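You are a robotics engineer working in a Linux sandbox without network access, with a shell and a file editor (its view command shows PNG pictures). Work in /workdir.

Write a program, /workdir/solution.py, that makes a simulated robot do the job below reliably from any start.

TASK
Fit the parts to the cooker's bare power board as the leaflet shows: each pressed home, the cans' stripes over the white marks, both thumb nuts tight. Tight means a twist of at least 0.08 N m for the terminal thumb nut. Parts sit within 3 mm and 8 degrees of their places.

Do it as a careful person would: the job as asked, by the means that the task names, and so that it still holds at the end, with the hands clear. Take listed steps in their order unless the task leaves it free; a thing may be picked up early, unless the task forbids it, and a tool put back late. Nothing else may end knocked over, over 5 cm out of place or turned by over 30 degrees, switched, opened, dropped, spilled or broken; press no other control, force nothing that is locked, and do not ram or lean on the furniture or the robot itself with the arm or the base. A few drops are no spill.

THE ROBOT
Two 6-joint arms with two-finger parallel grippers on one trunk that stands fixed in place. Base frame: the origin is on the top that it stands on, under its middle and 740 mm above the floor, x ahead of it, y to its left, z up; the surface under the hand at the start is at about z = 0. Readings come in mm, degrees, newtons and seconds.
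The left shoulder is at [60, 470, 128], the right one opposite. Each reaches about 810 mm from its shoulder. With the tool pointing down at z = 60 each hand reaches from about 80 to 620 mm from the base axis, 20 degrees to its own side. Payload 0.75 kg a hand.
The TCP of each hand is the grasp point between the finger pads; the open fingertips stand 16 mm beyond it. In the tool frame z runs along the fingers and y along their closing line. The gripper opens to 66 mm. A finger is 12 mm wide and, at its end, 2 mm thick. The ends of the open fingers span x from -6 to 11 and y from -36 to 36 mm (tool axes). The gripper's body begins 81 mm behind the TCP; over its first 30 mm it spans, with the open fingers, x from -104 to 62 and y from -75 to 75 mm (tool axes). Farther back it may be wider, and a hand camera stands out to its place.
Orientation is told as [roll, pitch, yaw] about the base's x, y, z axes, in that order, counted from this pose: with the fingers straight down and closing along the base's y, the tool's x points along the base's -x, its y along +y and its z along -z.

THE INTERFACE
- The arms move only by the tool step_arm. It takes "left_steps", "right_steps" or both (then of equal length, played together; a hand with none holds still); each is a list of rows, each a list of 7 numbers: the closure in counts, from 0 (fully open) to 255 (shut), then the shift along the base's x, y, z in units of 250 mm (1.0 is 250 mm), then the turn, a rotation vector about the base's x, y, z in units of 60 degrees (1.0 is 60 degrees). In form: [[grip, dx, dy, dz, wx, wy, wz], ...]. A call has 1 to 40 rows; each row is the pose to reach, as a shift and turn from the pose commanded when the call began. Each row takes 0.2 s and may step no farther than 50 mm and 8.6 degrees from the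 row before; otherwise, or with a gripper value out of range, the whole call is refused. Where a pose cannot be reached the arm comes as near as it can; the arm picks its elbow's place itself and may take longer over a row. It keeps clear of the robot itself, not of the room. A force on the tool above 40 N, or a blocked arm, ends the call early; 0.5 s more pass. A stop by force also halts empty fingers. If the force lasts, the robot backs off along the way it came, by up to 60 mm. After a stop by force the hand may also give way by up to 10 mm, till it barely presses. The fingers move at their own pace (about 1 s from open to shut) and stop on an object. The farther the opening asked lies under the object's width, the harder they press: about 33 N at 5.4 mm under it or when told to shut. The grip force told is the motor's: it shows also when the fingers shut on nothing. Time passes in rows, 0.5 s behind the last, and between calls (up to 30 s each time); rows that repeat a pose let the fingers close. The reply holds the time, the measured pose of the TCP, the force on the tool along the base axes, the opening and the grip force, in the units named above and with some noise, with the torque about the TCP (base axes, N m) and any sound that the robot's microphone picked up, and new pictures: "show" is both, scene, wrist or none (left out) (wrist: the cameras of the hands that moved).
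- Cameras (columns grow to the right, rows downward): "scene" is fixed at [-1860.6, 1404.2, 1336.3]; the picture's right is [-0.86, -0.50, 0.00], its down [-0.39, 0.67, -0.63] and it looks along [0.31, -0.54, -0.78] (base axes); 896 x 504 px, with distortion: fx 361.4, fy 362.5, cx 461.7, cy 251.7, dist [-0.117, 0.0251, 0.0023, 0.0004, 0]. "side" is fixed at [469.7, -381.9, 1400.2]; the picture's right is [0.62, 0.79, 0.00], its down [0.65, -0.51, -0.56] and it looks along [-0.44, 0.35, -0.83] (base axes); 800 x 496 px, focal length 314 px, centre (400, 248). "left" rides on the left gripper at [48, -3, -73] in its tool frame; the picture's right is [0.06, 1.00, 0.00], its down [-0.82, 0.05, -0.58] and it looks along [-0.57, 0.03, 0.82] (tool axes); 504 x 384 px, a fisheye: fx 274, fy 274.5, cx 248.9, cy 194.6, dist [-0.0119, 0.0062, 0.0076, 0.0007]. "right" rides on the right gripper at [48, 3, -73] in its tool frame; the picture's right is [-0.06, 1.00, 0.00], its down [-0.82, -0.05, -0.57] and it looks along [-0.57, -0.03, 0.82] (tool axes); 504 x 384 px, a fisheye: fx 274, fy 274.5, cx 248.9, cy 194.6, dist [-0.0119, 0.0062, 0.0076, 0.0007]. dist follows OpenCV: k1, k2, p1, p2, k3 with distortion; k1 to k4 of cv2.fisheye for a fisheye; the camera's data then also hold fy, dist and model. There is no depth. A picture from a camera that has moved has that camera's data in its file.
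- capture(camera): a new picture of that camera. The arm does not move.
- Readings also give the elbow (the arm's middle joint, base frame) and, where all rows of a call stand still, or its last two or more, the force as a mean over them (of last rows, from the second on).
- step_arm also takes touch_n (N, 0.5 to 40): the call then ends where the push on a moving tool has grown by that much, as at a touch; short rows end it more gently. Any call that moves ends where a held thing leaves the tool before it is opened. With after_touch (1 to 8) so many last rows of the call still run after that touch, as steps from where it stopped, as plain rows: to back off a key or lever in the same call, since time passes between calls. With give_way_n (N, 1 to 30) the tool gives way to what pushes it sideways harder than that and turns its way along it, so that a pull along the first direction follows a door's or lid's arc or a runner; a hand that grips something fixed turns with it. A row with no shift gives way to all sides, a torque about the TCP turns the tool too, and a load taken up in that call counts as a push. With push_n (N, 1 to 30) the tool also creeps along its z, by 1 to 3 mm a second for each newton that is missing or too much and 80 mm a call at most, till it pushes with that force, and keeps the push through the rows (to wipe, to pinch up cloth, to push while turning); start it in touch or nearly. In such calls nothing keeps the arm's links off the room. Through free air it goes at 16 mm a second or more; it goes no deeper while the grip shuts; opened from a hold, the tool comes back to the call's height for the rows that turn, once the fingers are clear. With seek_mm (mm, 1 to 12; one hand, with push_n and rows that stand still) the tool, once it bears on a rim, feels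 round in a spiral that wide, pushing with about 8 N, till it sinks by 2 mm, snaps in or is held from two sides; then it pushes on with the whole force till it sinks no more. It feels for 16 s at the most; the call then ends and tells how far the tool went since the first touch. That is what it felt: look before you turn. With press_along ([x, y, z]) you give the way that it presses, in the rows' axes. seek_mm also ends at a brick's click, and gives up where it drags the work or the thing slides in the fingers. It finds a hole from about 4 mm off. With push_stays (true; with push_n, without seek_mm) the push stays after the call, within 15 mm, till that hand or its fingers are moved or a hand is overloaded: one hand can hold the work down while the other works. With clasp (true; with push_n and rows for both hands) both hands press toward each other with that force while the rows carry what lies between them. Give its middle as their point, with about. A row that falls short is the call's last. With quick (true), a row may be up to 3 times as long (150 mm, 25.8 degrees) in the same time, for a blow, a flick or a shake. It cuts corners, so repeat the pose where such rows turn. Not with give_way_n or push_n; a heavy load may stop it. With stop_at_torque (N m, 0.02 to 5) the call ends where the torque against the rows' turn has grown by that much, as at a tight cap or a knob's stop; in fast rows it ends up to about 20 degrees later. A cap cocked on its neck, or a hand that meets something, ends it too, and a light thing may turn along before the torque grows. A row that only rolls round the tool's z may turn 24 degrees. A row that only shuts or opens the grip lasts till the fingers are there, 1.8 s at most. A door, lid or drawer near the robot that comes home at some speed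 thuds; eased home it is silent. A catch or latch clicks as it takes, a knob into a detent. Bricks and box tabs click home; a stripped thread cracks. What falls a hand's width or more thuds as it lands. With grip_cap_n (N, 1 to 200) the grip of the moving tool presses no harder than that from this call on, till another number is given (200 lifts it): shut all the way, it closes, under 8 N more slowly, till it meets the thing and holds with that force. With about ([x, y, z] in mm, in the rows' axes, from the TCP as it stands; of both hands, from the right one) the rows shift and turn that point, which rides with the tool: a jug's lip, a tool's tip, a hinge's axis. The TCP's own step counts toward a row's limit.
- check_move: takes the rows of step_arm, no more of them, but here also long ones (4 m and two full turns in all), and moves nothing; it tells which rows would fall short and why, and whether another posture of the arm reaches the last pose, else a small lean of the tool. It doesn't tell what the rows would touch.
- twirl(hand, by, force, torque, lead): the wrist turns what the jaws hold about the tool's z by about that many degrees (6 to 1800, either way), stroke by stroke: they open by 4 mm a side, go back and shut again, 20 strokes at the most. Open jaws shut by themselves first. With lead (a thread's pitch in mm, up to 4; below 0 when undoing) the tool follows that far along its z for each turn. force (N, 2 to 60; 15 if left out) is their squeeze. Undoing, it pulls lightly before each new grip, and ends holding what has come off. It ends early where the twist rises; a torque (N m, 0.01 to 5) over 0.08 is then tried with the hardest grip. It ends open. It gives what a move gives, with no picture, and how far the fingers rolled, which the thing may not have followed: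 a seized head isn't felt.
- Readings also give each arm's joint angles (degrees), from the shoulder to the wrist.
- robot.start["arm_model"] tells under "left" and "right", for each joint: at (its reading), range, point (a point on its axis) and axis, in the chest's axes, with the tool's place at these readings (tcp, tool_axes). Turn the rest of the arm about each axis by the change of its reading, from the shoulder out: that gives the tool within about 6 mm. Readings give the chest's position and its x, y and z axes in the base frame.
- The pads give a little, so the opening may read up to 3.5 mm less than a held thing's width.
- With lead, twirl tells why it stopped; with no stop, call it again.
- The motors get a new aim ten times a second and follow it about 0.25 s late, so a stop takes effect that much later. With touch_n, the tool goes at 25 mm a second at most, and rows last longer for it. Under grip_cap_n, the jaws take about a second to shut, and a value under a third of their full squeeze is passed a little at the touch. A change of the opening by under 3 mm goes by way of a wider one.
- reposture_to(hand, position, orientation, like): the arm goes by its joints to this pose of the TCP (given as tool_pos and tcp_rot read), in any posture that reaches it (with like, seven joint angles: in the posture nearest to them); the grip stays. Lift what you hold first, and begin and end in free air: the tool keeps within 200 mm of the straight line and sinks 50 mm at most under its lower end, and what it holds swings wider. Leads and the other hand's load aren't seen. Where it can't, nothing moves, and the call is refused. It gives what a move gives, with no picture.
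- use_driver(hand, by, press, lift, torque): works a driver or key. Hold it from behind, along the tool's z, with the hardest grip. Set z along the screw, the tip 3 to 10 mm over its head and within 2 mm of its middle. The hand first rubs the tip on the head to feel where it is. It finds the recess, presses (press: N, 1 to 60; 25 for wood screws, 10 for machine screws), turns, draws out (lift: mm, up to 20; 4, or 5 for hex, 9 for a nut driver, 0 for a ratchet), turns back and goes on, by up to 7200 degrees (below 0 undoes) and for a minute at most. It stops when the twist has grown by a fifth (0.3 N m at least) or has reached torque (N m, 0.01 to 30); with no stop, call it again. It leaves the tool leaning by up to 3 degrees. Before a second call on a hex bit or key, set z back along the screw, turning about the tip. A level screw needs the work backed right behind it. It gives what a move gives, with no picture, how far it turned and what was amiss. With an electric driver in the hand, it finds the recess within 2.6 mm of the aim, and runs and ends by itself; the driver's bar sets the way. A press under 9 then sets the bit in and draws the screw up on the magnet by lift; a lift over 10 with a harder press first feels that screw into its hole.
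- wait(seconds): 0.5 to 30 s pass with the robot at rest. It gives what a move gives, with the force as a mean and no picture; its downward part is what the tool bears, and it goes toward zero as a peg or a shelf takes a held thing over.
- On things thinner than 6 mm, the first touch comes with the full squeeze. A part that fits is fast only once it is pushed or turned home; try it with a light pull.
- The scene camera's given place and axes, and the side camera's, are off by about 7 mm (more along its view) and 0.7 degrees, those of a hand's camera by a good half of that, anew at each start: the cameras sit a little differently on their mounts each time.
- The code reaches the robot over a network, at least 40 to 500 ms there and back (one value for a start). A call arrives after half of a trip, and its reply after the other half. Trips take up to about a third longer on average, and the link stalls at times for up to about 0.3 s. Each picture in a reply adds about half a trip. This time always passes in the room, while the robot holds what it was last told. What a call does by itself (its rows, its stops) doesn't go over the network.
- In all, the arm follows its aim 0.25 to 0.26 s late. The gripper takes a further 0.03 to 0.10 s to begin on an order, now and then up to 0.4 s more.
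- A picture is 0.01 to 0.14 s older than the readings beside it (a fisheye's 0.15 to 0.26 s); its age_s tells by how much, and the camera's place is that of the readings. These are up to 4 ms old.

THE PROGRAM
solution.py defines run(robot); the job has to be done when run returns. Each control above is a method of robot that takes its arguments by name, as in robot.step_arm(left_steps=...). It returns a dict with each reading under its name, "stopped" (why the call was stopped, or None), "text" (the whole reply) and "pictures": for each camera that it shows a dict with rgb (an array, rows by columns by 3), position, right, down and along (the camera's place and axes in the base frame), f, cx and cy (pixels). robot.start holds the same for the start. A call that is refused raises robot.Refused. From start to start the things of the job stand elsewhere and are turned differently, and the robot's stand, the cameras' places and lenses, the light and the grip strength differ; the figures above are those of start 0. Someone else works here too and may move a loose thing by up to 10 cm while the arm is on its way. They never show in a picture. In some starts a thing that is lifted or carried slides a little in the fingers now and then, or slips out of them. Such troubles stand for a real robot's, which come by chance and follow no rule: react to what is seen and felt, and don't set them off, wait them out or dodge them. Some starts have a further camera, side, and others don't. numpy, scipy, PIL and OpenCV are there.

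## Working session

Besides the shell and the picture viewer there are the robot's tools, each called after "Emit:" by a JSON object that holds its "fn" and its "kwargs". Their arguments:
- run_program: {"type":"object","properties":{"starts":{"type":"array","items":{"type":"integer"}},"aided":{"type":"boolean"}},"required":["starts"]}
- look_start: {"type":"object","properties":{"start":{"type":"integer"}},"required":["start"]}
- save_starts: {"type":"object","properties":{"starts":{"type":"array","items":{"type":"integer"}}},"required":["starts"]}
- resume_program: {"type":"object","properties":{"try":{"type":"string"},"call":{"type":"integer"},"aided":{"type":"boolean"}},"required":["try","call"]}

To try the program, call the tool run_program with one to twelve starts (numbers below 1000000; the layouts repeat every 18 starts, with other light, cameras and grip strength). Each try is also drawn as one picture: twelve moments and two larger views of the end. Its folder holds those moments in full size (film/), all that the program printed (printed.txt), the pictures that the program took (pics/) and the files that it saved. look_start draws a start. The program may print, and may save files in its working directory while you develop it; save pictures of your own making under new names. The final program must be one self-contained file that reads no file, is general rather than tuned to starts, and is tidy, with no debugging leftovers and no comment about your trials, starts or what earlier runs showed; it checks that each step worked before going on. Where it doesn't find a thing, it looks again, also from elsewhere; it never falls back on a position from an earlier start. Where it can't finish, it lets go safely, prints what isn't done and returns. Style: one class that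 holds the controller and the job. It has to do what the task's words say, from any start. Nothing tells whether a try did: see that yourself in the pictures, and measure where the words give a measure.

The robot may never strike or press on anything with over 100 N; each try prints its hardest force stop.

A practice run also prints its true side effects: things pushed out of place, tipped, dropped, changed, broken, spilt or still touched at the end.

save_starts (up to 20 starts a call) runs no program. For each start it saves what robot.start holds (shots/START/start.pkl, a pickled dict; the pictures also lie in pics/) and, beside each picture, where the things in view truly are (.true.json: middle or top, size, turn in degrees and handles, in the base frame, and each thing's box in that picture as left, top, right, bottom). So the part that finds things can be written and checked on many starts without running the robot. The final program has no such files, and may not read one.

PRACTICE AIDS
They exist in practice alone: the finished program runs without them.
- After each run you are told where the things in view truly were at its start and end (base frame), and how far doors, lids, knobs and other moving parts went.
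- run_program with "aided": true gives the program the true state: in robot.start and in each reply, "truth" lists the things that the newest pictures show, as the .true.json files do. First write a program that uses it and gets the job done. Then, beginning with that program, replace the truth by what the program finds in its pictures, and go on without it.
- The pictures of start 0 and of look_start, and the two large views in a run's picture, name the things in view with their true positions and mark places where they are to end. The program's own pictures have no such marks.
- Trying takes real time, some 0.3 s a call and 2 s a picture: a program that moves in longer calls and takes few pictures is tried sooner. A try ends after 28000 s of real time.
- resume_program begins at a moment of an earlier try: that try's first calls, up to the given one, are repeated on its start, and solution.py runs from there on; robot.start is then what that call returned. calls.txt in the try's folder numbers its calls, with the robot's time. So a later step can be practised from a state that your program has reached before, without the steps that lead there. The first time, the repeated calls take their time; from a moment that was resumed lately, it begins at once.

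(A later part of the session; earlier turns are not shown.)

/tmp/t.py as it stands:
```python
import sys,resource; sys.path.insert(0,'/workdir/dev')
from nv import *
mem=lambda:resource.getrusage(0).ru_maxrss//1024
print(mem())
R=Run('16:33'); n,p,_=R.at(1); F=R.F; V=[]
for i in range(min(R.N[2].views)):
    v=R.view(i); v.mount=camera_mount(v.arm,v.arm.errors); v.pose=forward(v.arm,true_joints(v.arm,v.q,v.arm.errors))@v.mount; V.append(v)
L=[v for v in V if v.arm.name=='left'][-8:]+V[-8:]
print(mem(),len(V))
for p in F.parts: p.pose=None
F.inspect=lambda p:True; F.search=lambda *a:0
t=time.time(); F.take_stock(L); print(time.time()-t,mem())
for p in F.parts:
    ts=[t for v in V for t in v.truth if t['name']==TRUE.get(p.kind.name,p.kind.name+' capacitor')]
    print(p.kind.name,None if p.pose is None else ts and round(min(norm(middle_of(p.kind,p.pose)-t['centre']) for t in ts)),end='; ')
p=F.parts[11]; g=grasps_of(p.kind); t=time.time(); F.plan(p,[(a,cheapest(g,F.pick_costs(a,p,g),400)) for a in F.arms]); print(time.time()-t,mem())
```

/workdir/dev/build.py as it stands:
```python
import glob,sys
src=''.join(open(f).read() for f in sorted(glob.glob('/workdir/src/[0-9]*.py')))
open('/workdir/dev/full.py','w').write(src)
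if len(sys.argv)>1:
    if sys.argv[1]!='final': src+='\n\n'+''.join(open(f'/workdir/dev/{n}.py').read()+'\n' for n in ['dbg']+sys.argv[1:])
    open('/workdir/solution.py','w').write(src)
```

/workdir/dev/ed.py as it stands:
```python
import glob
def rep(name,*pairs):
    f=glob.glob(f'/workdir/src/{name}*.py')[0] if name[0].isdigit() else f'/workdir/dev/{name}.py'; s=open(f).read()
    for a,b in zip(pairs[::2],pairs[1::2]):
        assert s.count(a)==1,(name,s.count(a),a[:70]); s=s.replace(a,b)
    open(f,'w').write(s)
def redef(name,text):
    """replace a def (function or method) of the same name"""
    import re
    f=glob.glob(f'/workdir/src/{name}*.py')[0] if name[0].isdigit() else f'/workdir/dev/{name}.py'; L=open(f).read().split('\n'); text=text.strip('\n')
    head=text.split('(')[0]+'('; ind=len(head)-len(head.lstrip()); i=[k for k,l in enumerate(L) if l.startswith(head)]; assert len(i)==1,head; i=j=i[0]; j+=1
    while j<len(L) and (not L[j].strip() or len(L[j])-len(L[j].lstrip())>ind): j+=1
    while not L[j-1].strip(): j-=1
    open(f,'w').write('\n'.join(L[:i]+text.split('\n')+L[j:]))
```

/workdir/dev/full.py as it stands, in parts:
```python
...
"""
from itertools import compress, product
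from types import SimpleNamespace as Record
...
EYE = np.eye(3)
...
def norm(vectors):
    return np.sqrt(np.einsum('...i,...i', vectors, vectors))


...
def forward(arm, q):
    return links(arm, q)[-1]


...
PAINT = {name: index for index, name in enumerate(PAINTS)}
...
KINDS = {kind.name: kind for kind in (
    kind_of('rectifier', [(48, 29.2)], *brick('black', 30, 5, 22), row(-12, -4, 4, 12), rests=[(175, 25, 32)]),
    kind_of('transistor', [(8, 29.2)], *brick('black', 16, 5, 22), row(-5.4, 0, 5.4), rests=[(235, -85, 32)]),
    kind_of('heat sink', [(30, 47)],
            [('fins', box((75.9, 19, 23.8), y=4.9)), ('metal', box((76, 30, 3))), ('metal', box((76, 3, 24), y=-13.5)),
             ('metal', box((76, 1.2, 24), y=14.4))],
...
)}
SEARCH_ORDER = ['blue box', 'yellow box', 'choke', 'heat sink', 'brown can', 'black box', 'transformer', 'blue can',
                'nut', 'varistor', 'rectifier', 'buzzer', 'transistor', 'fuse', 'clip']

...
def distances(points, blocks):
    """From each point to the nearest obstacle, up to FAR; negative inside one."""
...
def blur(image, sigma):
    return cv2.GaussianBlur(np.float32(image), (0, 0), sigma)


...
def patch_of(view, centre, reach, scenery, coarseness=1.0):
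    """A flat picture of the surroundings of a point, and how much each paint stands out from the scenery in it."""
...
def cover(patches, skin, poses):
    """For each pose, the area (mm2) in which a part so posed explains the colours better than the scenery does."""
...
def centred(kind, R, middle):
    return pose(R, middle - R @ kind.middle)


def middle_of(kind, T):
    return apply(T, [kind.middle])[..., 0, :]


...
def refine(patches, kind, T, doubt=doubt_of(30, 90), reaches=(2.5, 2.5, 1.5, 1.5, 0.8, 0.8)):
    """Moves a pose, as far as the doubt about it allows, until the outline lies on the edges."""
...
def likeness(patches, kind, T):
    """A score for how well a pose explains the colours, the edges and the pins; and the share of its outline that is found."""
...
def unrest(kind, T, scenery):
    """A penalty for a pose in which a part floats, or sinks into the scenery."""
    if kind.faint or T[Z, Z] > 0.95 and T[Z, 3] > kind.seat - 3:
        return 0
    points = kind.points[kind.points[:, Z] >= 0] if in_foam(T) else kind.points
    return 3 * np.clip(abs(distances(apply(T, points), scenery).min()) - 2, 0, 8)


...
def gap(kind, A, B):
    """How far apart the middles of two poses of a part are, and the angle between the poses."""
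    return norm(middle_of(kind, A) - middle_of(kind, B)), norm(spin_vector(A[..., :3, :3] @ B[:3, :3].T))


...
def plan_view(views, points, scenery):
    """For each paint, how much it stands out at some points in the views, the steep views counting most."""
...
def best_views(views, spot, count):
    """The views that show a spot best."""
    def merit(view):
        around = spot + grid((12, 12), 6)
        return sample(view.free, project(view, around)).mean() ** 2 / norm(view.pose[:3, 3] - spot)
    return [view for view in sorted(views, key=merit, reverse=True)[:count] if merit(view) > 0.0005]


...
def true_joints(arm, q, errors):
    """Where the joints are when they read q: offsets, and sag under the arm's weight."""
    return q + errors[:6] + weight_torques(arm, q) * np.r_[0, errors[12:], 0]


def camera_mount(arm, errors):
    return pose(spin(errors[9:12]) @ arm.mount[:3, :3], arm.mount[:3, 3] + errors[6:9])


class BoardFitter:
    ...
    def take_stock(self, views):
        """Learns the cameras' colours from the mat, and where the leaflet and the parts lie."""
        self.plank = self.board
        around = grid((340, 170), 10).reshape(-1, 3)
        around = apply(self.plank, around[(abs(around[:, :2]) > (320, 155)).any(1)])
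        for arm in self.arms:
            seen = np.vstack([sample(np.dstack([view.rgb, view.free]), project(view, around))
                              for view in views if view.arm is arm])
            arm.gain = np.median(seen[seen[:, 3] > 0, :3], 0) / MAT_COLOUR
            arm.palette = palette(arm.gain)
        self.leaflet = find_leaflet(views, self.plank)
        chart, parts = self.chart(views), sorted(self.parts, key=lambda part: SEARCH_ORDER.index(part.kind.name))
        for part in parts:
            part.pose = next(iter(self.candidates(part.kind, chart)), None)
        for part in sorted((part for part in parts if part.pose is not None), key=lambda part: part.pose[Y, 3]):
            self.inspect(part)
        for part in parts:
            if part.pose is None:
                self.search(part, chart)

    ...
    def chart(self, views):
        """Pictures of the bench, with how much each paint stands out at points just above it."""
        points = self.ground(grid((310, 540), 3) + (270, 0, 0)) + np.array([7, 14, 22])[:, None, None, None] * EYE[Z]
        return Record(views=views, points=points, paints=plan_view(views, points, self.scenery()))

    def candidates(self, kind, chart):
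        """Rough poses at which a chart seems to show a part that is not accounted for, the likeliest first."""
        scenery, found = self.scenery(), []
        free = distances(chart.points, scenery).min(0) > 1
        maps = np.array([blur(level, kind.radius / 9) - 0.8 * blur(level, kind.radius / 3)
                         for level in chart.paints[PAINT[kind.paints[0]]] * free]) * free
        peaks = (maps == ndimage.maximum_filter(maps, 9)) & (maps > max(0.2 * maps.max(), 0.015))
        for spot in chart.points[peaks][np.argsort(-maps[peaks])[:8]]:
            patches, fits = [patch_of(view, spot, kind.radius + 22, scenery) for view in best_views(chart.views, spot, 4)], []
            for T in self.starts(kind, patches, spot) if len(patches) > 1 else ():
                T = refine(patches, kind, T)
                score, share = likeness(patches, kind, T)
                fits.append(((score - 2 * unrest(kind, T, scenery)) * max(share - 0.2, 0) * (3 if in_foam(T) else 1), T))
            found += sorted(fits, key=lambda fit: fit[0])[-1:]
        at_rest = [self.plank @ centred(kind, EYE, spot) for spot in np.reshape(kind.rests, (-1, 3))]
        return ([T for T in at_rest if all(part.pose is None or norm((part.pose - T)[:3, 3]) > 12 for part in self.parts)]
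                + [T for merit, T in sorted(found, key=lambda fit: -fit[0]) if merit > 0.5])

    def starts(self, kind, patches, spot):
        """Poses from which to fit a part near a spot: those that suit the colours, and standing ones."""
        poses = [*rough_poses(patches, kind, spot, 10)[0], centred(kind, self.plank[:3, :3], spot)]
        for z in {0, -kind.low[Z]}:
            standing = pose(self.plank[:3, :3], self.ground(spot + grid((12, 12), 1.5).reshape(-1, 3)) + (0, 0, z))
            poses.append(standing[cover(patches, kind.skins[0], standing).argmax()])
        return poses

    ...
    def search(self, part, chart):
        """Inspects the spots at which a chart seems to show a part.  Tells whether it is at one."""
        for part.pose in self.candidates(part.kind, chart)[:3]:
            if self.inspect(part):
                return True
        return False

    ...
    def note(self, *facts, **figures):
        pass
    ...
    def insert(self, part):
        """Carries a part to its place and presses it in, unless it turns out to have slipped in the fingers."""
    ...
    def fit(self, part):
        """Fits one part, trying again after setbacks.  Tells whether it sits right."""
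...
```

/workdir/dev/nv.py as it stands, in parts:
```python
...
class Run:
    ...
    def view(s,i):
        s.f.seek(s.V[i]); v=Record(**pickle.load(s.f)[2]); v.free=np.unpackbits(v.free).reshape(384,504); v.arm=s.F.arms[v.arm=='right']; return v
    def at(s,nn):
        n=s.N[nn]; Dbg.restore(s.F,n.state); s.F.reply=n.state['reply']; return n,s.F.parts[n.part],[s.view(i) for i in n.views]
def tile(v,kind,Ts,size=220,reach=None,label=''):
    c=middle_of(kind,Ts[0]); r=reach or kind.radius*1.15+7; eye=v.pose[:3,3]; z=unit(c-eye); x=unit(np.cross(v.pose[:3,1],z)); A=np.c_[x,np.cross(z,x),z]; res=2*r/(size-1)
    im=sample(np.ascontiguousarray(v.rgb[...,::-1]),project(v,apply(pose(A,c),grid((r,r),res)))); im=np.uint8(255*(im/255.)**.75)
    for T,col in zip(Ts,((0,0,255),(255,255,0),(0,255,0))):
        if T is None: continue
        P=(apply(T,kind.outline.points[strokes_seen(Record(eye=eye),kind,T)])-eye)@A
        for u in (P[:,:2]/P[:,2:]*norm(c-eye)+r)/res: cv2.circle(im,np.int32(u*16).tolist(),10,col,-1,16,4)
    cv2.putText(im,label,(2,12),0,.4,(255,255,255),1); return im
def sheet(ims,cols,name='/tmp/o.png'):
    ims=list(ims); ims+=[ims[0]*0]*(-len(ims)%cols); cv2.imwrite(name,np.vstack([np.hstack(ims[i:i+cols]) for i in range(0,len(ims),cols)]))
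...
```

```bash
cd /workdir/dev; cat > /tmp/p.py <<'E'
import sys; sys.path.insert(0,'/workdir/dev')
from ed import *
rep('20',"""SEARCH_ORDER = ['blue box', 'yellow box', 'choke', 'heat sink', 'brown can', 'black box', 'transformer', 'blue can',
                'nut', 'varistor', 'rectifier', 'buzzer', 'transistor', 'fuse', 'clip']""",
"""SEARCH_ORDER = ['fuse', 'clip', 'varistor', 'rectifier', 'transistor', 'blue box', 'yellow box', 'choke', 'heat sink',
                'brown can', 'black box', 'transformer', 'blue can', 'nut', 'buzzer']""")
rep('55',"""        scenery, found = self.scenery(), []
""","""        for T in self.plank @ centred(kind, EYE, np.reshape(kind.rests, (-1, 3))):
            if all(part.pose is None or norm((part.pose - T)[:3, 3]) > 12 for part in self.parts):
                yield T
        scenery, found = self.scenery(), []
""","""        at_rest = [self.plank @ centred(kind, EYE, spot) for spot in np.reshape(kind.rests, (-1, 3))]
        return ([T for T in at_rest if all(part.pose is None or norm((part.pose - T)[:3, 3]) > 12 for part in self.parts)]
                + [T for merit, T in sorted(found, key=lambda fit: -fit[0]) if merit > 0.5])
""","""        self.note('candidates ' + kind.name, found=[(round(m), *middle_of(kind, T)[:2].round()) for m, T in found if m > 0])
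        yield from (T for merit, T in sorted(found, key=lambda fit: -fit[0]) if merit > 0.5)
""","in self.candidates(part.kind, chart)[:3]:","in islice(self.candidates(part.kind, chart), 3):",
"next(iter(self.candidates(part.kind, chart)), None)","next(self.candidates(part.kind, chart), None)",
"*middle_of(kind, T)[:2].round())","*middle_of(kind, T)[:2].astype(int).tolist())")
rep('00',"compress, product","compress, islice, product")
E
python3 /tmp/p.py; python3 build.py; sed -i 's/^F.inspect=/F.note=lambda *a,**k:print(a,k); F.inspect=/' /tmp/t.py; cat >> /tmp/t.py <<'E'
for nm in ('small transformer','round buzzer'): print([ (t['centre'],t['tilt']) for v in V for t in v.truth if t['name']==nm][:1])
sheet([cv2.resize(v.rgb[...,::-1],(336,256)) for v in L],4)
E
timeout 280 python3 /tmp/t.py
```

```text
97
146 40
('candidates blue box',) {'found': [(70, 425, 68)]}
('candidates yellow box',) {'found': [(125, 286, -364)]}
('candidates choke',) {'found': [(18, 172, -337), (5, 421, 21), (8, 424, 18)]}
('candidates heat sink',) {'found': [(93, 107, 151)]}
('candidates brown can',) {'found': [(43, 73, -253), (13, 427, 18)]}
('candidates black box',) {'found': [(69, 426, 22)]}
('candidates transformer',) {'found': [(0, 102, 131)]}
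('candidates blue can',) {'found': [(44, 367, -300), (18, 430, 101)]}
('candidates blue can',) {'found': [(18, 430, 101)]}
('candidates nut',) {'found': [(0, 386, 130), (32, 242, 192), (34, 229, -208)]}
('candidates nut',) {'found': [(0, 386, 130), (32, 242, 192)]}
('candidates buzzer',) {'found': [(1, 104, 129), (3, 346, 274), (5, 82, 233)]}
25.051042079925537 265
rectifier 4; transistor 4; heat sink 3; clip 2; clip 2; nut 2; nut 1; varistor 4; fuse 2; transformer None; buzzer 263; blue can 6; blue can 3; brown can 5; yellow box 6; blue box 2; black box 4; choke 3; 0.48737525939941406 266
[([84.0, 236.0, 12.0], 0)]
[([342.0, 277.0, 21.0], 0)]
```

View /tmp/o.png

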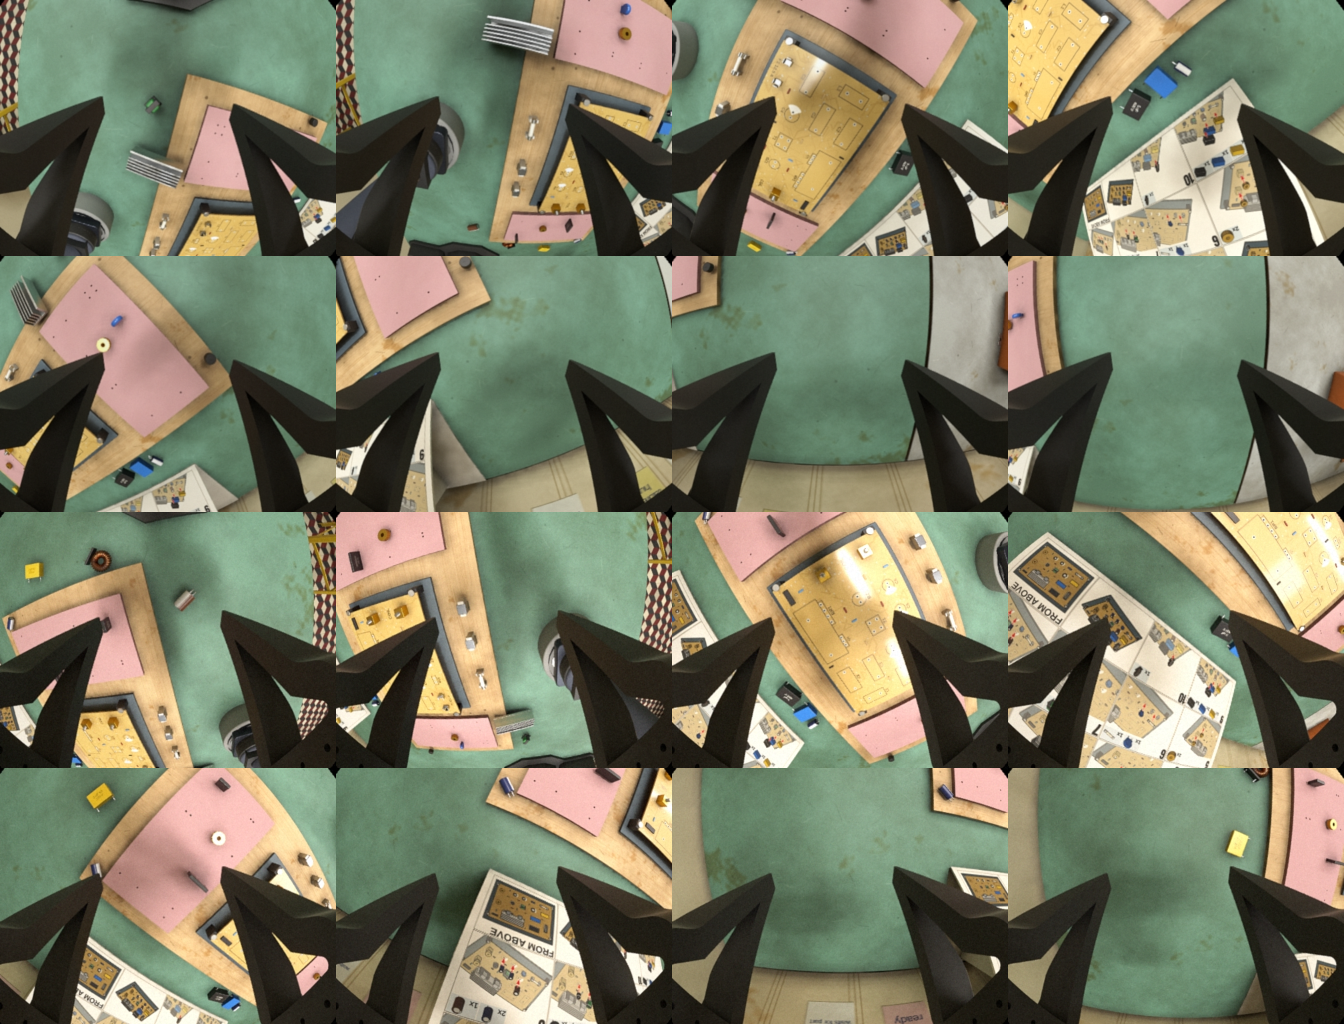

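```bash
cd /workdir/dev; cat > /tmp/p.py <<'E'
import sys; sys.path.insert(0,'/workdir/dev')
from ed import *
rep('55',"""        maps = np.array([blur(level, kind.radius / 9) - 0.8 * blur(level, kind.radius / 3)
                         for level in chart.paints[PAINT[kind.paints[0]]] * free]) * free
""","""        colour = sum(chart.paints[PAINT[name]] for name in kind.paints[:2] if name == kind.paints[0] or name == 'black') * free
        maps = np.array([blur(level, kind.radius / 9) - 0.8 * blur(level, kind.radius / 3) for level in colour]) * free
""")
E
python3 /tmp/p.py; python3 build.py; timeout 280 python3 /tmp/t.py; cat sur.sh t_sur.py
```

```text
97
146 40
('candidates blue box',) {'found': [(70, 425, 68)]}
('candidates yellow box',) {'found': [(125, 286, -364)]}
('candidates choke',) {'found': [(6, 422, 20), (47, 170, -335)]}
('candidates heat sink',) {'found': [(93, 107, 151)]}
('candidates brown can',) {'found': [(43, 73, -253), (13, 427, 18)]}
('candidates black box',) {'found': [(69, 426, 22)]}
('candidates transformer',) {'found': [(0, 99, 134)]}
('candidates blue can',) {'found': [(44, 367, -300), (18, 430, 101)]}
('candidates blue can',) {'found': [(18, 430, 101)]}
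('candidates nut',) {'found': [(0, 386, 130), (32, 242, 192), (34, 229, -208)]}
('candidates nut',) {'found': [(0, 386, 130), (32, 242, 192)]}
('candidates buzzer',) {'found': [(1, 104, 129), (3, 346, 274), (5, 82, 233)]}
30.77471375465393 263
rectifier 4; transistor 4; heat sink 3; clip 2; clip 2; nut 2; nut 1; varistor 4; fuse 2; transformer None; buzzer 263; blue can 6; blue can 3; brown can 5; yellow box 6; blue box 2; black box 4; choke 5; 0.6285562515258789 263
[([84.0, 236.0, 12.0], 0)]
[([342.0, 277.0, 21.0], 0)]
python3 t_sur.py "range(20,29)" /tmp/s0.pkl & python3 t_sur.py "range(29,38)" /tmp/s1.pkl; wait
python3 -c "
from ld import *
a,b=[pickle.load(open(f'/tmp/s{i}.pkl','rb')) for i in(0,1)]; cv2.imwrite('/tmp/a.png',mont((a[0]+b[0])[:96],16,1,(a[1]+b[1])[:96]))"
from fake import *
ims=[];lab=[]
for s in eval(sys.argv[1]):
    F,M,T,V=fake(s); t0=time.time(); N=[]; F.note=lambda *a:N.append(a)
    SV=[v for v in V if v.tag in('survey',)]; F.take_stock(SV); line=''
    for p in F.parts:
        k=p.kind; cs=[apply(M,[t['centre']])[0] for t in T if kn(t['name'])==k.name]
        e=999 if p.pose is None else min([norm(c-apply(p.pose,[(k.low+k.high)/2])[0]) for c in cs] or [-1])
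        if e>11 and len(cs)>=len(k.places):
            good=lambda n:min(norm(np.array(cs)-n[1]))<20
            line+=' | %s e%.0f '%(k.name,e)+' '.join('%s%.0f/%.0f/%d'%('*'*int(good(n)),n[2],n[3]*100,n[4]) for n in N if n[0]==k.name and (n[5] is p.pose or good(n)))
            for n in N:
                if n[0]==k.name and (n[5] is p.pose or good(n)) and k.name not in('clip','fuse'):
                    for v in (best_views(SV,n[1],2)*2)[:2]: ims.append(draw(v,Record(eye=v.pose[:3,3]),k,n[5],110,k.radius+22)); lab.append('%d %s%s'%(s,'*'*int(good(n)),k.name[:7]))
    print(s,'%.0fs'%(time.time()-t0),line[:230],flush=True)
pickle.dump((ims,lab),open(sys.argv[2],'wb'))
```

```bash
cd /workdir/dev; cat > /tmp/t2.py <<'E'
import sys,resource; sys.path.insert(0,'/workdir/dev')
from nv import *
R=Run('16:33'); n,p,_=R.at(1); F=R.F; V=[]
for i in range(min(R.N[2].views)):
    v=R.view(i); v.mount=camera_mount(v.arm,v.arm.errors); v.pose=forward(v.arm,true_joints(v.arm,v.q,v.arm.errors))@v.mount; V.append(v)
L=[v for v in V if v.arm.name=='left'][-8:]+V[-8:]
for p in F.parts: p.pose=None
k=KINDS['transformer']; spot=np.array([84,234,14.]); sc=F.scenery(); B=best_views(L,spot,4); P=[patch_of(v,spot,k.radius+22,sc) for v in B]; o=[]
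for T in F.starts(k,P,spot):
    T=refine(P,k,T); s=likeness(P,k,T); o.append((s[0],T)); print(np.round(s,2).tolist(),cover(P,k.skins[1],T[None]),unrest(k,T,sc),middle_of(k,T),T[2,:3])
T=max(o,key=lambda x:x[0])[1]
ims=[tile(v,k,[T],200,k.radius+22) for v in B]
for nm in ('green','black'): ims+=[cv2.resize(cv2.cvtColor(np.uint8(127+127*p.evidence[PAINT[nm]]),8),(200,200),interpolation=0) for p in P]
sheet(ims,len(B))
E
timeout 100 python3 /tmp/t2.py
```

```text
[30.54, 0.44] [13.1] 0.0 [ 84.3 233.8  13. ] [0.8 0.  0.6]
[31.31, 0.49] [9.3] 4.096385346656085 [ 86.  235.7  13.3] [ 1.  -0.1 -0. ]
[22.86, 0.46] [4.8] 5.777774960140107 [ 86.4 234.3  15.4] [-1.  -0.1 -0.2]
[30.22, 0.46] [7.4] 1.8443056689979045 [ 84.1 234.5  14.3] [-0.2  0.1  1. ]
[36.35, 0.49] [2.] 0.0 [ 84.  233.8  14.9] [0.3 0.1 1. ]
[35.77, 0.48] [17.5] 0.0 [ 85.6 235.4  14.9] [0. 0. 1.]
[5.31, 0.34] [-6.8] 11.183897358718504 [ 85.1 234.5  10.3] [-0.6  0.1  0.8]
[19.36, 0.37] [20.1] 0.0 [ 85.6 233.9  13.7] [-0.9  0.1  0.4]
[24.71, 0.42] [9.7] 10.608797132832876 [ 85.  233.7  11.3] [ 0.5 -0.1  0.9]
[17.27, 0.38] [-8.] 0.0 [ 85.  233.   12.8] [-0.8 -0.5 -0.3]
[-5.62, 0.38] [-70.5] 0.0 [ 84.3 233.2  14.8] [0.1 0.1 1. ]
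[-7.01, 0.36] [-58.8] 11.05690504689754 [ 82.7 236.3  10.1] [ 0. -0.  1.]
[-6.32, 0.38] [-73.7] 0.0 [ 86.9 233.2  15.6] [ 0.1 -0.   1. ]
```

View /tmp/o.png

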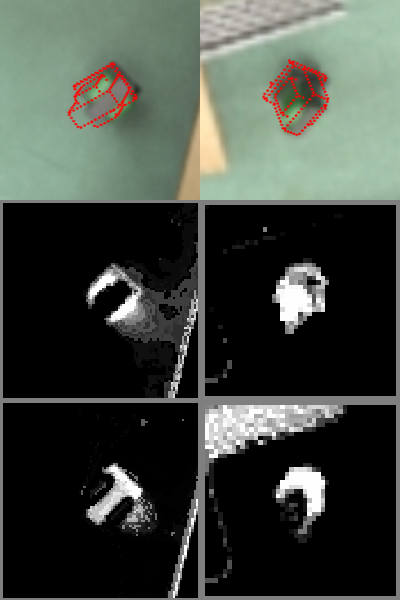

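```bash
cd /workdir/dev; head -9 /tmp/t2.py | head -8 > /tmp/t3.py; cat >> /tmp/t3.py <<'E'
chart=F.chart(L); kind=k
free = distances(chart.points, sc).min(0) > 1
colour = (chart.paints[PAINT['green']]+chart.paints[PAINT['black']]) * free
maps = np.array([blur(level, kind.radius / 9) - 0.8 * blur(level, kind.radius / 3) for level in colour]) * free
peaks = (maps == ndimage.maximum_filter(maps, 9)) & (maps > max(0.2 * maps.max(), 0.015))
for s,m in zip(chart.points[peaks],maps[peaks]): print(s,round(m,2),len(best_views(L,s,4)))
cv2.imwrite('/tmp/o.png',cv2.resize(np.uint8(np.clip(np.hstack([chart.paints[PAINT['green'],1],chart.paints[PAINT['black'],1],free*.5]),0,1)*255),None,fx=1.5,fy=1.5))
E
timeout 100 python3 /tmp/t3.py
```

```text
[ 185. -342.    7.] 0.38 3
[  77. -264.    7.] 0.58 2
[419.  30.   7.] 0.56 4
[ 98. 231.   7.] 0.62 2
[ 176. -252.   35.] 0.44 4
[ 287. -195.   35.] 0.34 4
[425.   6.  14.] 0.5 4
[104. 126.  14.] 0.7 4
[347. 276.  26.] 0.39 4
[ 155. -315.   34.] 0.25 2
[ 548. -312.   22.] 0.83 4
[ 515. -294.   22.] 0.8 3
[128. 156.  34.] 0.3 4
[ 89. 159.  22.] 0.23 4
```

View /tmp/o.png

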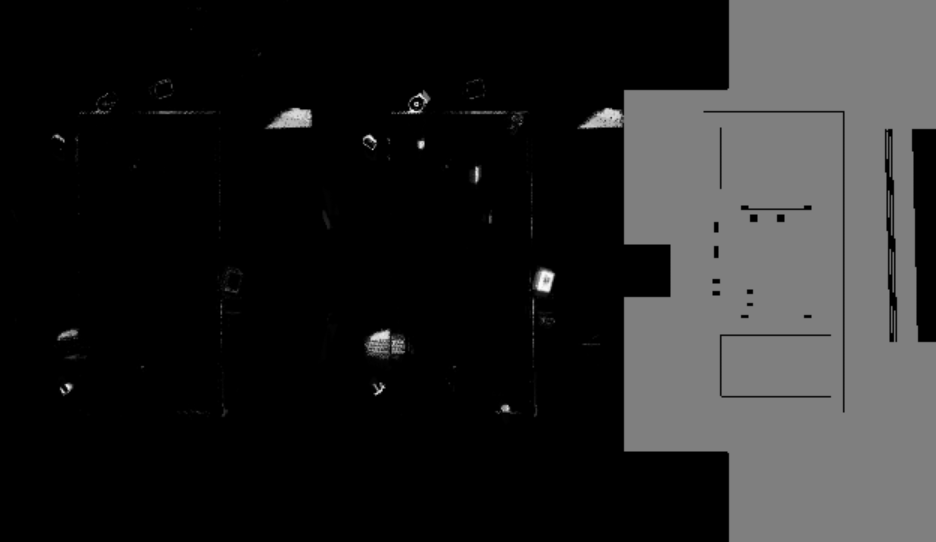

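```bash
cd /workdir/dev; cat > /tmp/p.py <<'E'
import sys; sys.path.insert(0,'/workdir/dev')
from ed import *
rep('55',"paints=plan_view(views, points, self.scenery()))","paints=plan_view(views, points, self.scenery()), things={})",
"        for spot in chart.points[peaks][np.argsort(-maps[peaks])[:8]]:\n","""        unclaimed = [spot for spot in chart.things.values() if distances(spot, scenery) > 1] * (kind.name in chart.searched)
        chart.searched.add(kind.name)
        for spot in [*chart.points[peaks][np.argsort(-maps[peaks])[:8]], *unclaimed]:
""","things={})","things={}, searched=set())",
"        yield from (T for merit, T in sorted(found, key=lambda fit: -fit[0]) if merit > 0.5)\n","""        poses = []
        for merit, T in sorted(found, key=lambda fit: -fit[0]):
            if merit > 0.5 and all(gap(kind, T, other)[0] > 15 for other in poses):
                poses.append(T)
                chart.things[tuple(middle_of(kind, T) // 30)] = middle_of(kind, T)
        yield from poses
""")
E
python3 /tmp/p.py; python3 build.py e0; sed -i 's/F.search=lambda \*a:0/F.inspect=lambda p:p.kind.name!="buzzer" or p.pose[0,3]>200 or setattr(p,"pose",None)/' /tmp/t.py; timeout 200 python3 /tmp/t.py | tail -7
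```

```text
('candidates buzzer',) {'found': [(1, 104, 129), (3, 346, 274), (5, 82, 233)]}
('candidates transformer',) {'found': [(0, 99, 134), (8, 85, 235), (0, 103, 132)]}
('candidates buzzer',) {'found': [(1, 104, 129), (3, 346, 274), (5, 345, 274), (1, 104, 130)]}
37.65056252479553 265
rectifier 4; transistor 4; heat sink 3; clip 2; clip 2; nut 2; nut 1; varistor 4; fuse 2; transformer 2; buzzer 6; blue can 6; blue can 3; brown can 5; yellow box 6; blue box 2; black box 4; choke 5; 0.6022582054138184 266
[([84.0, 236.0, 12.0], 0)]
[([342.0, 277.0, 21.0], 0)]
```

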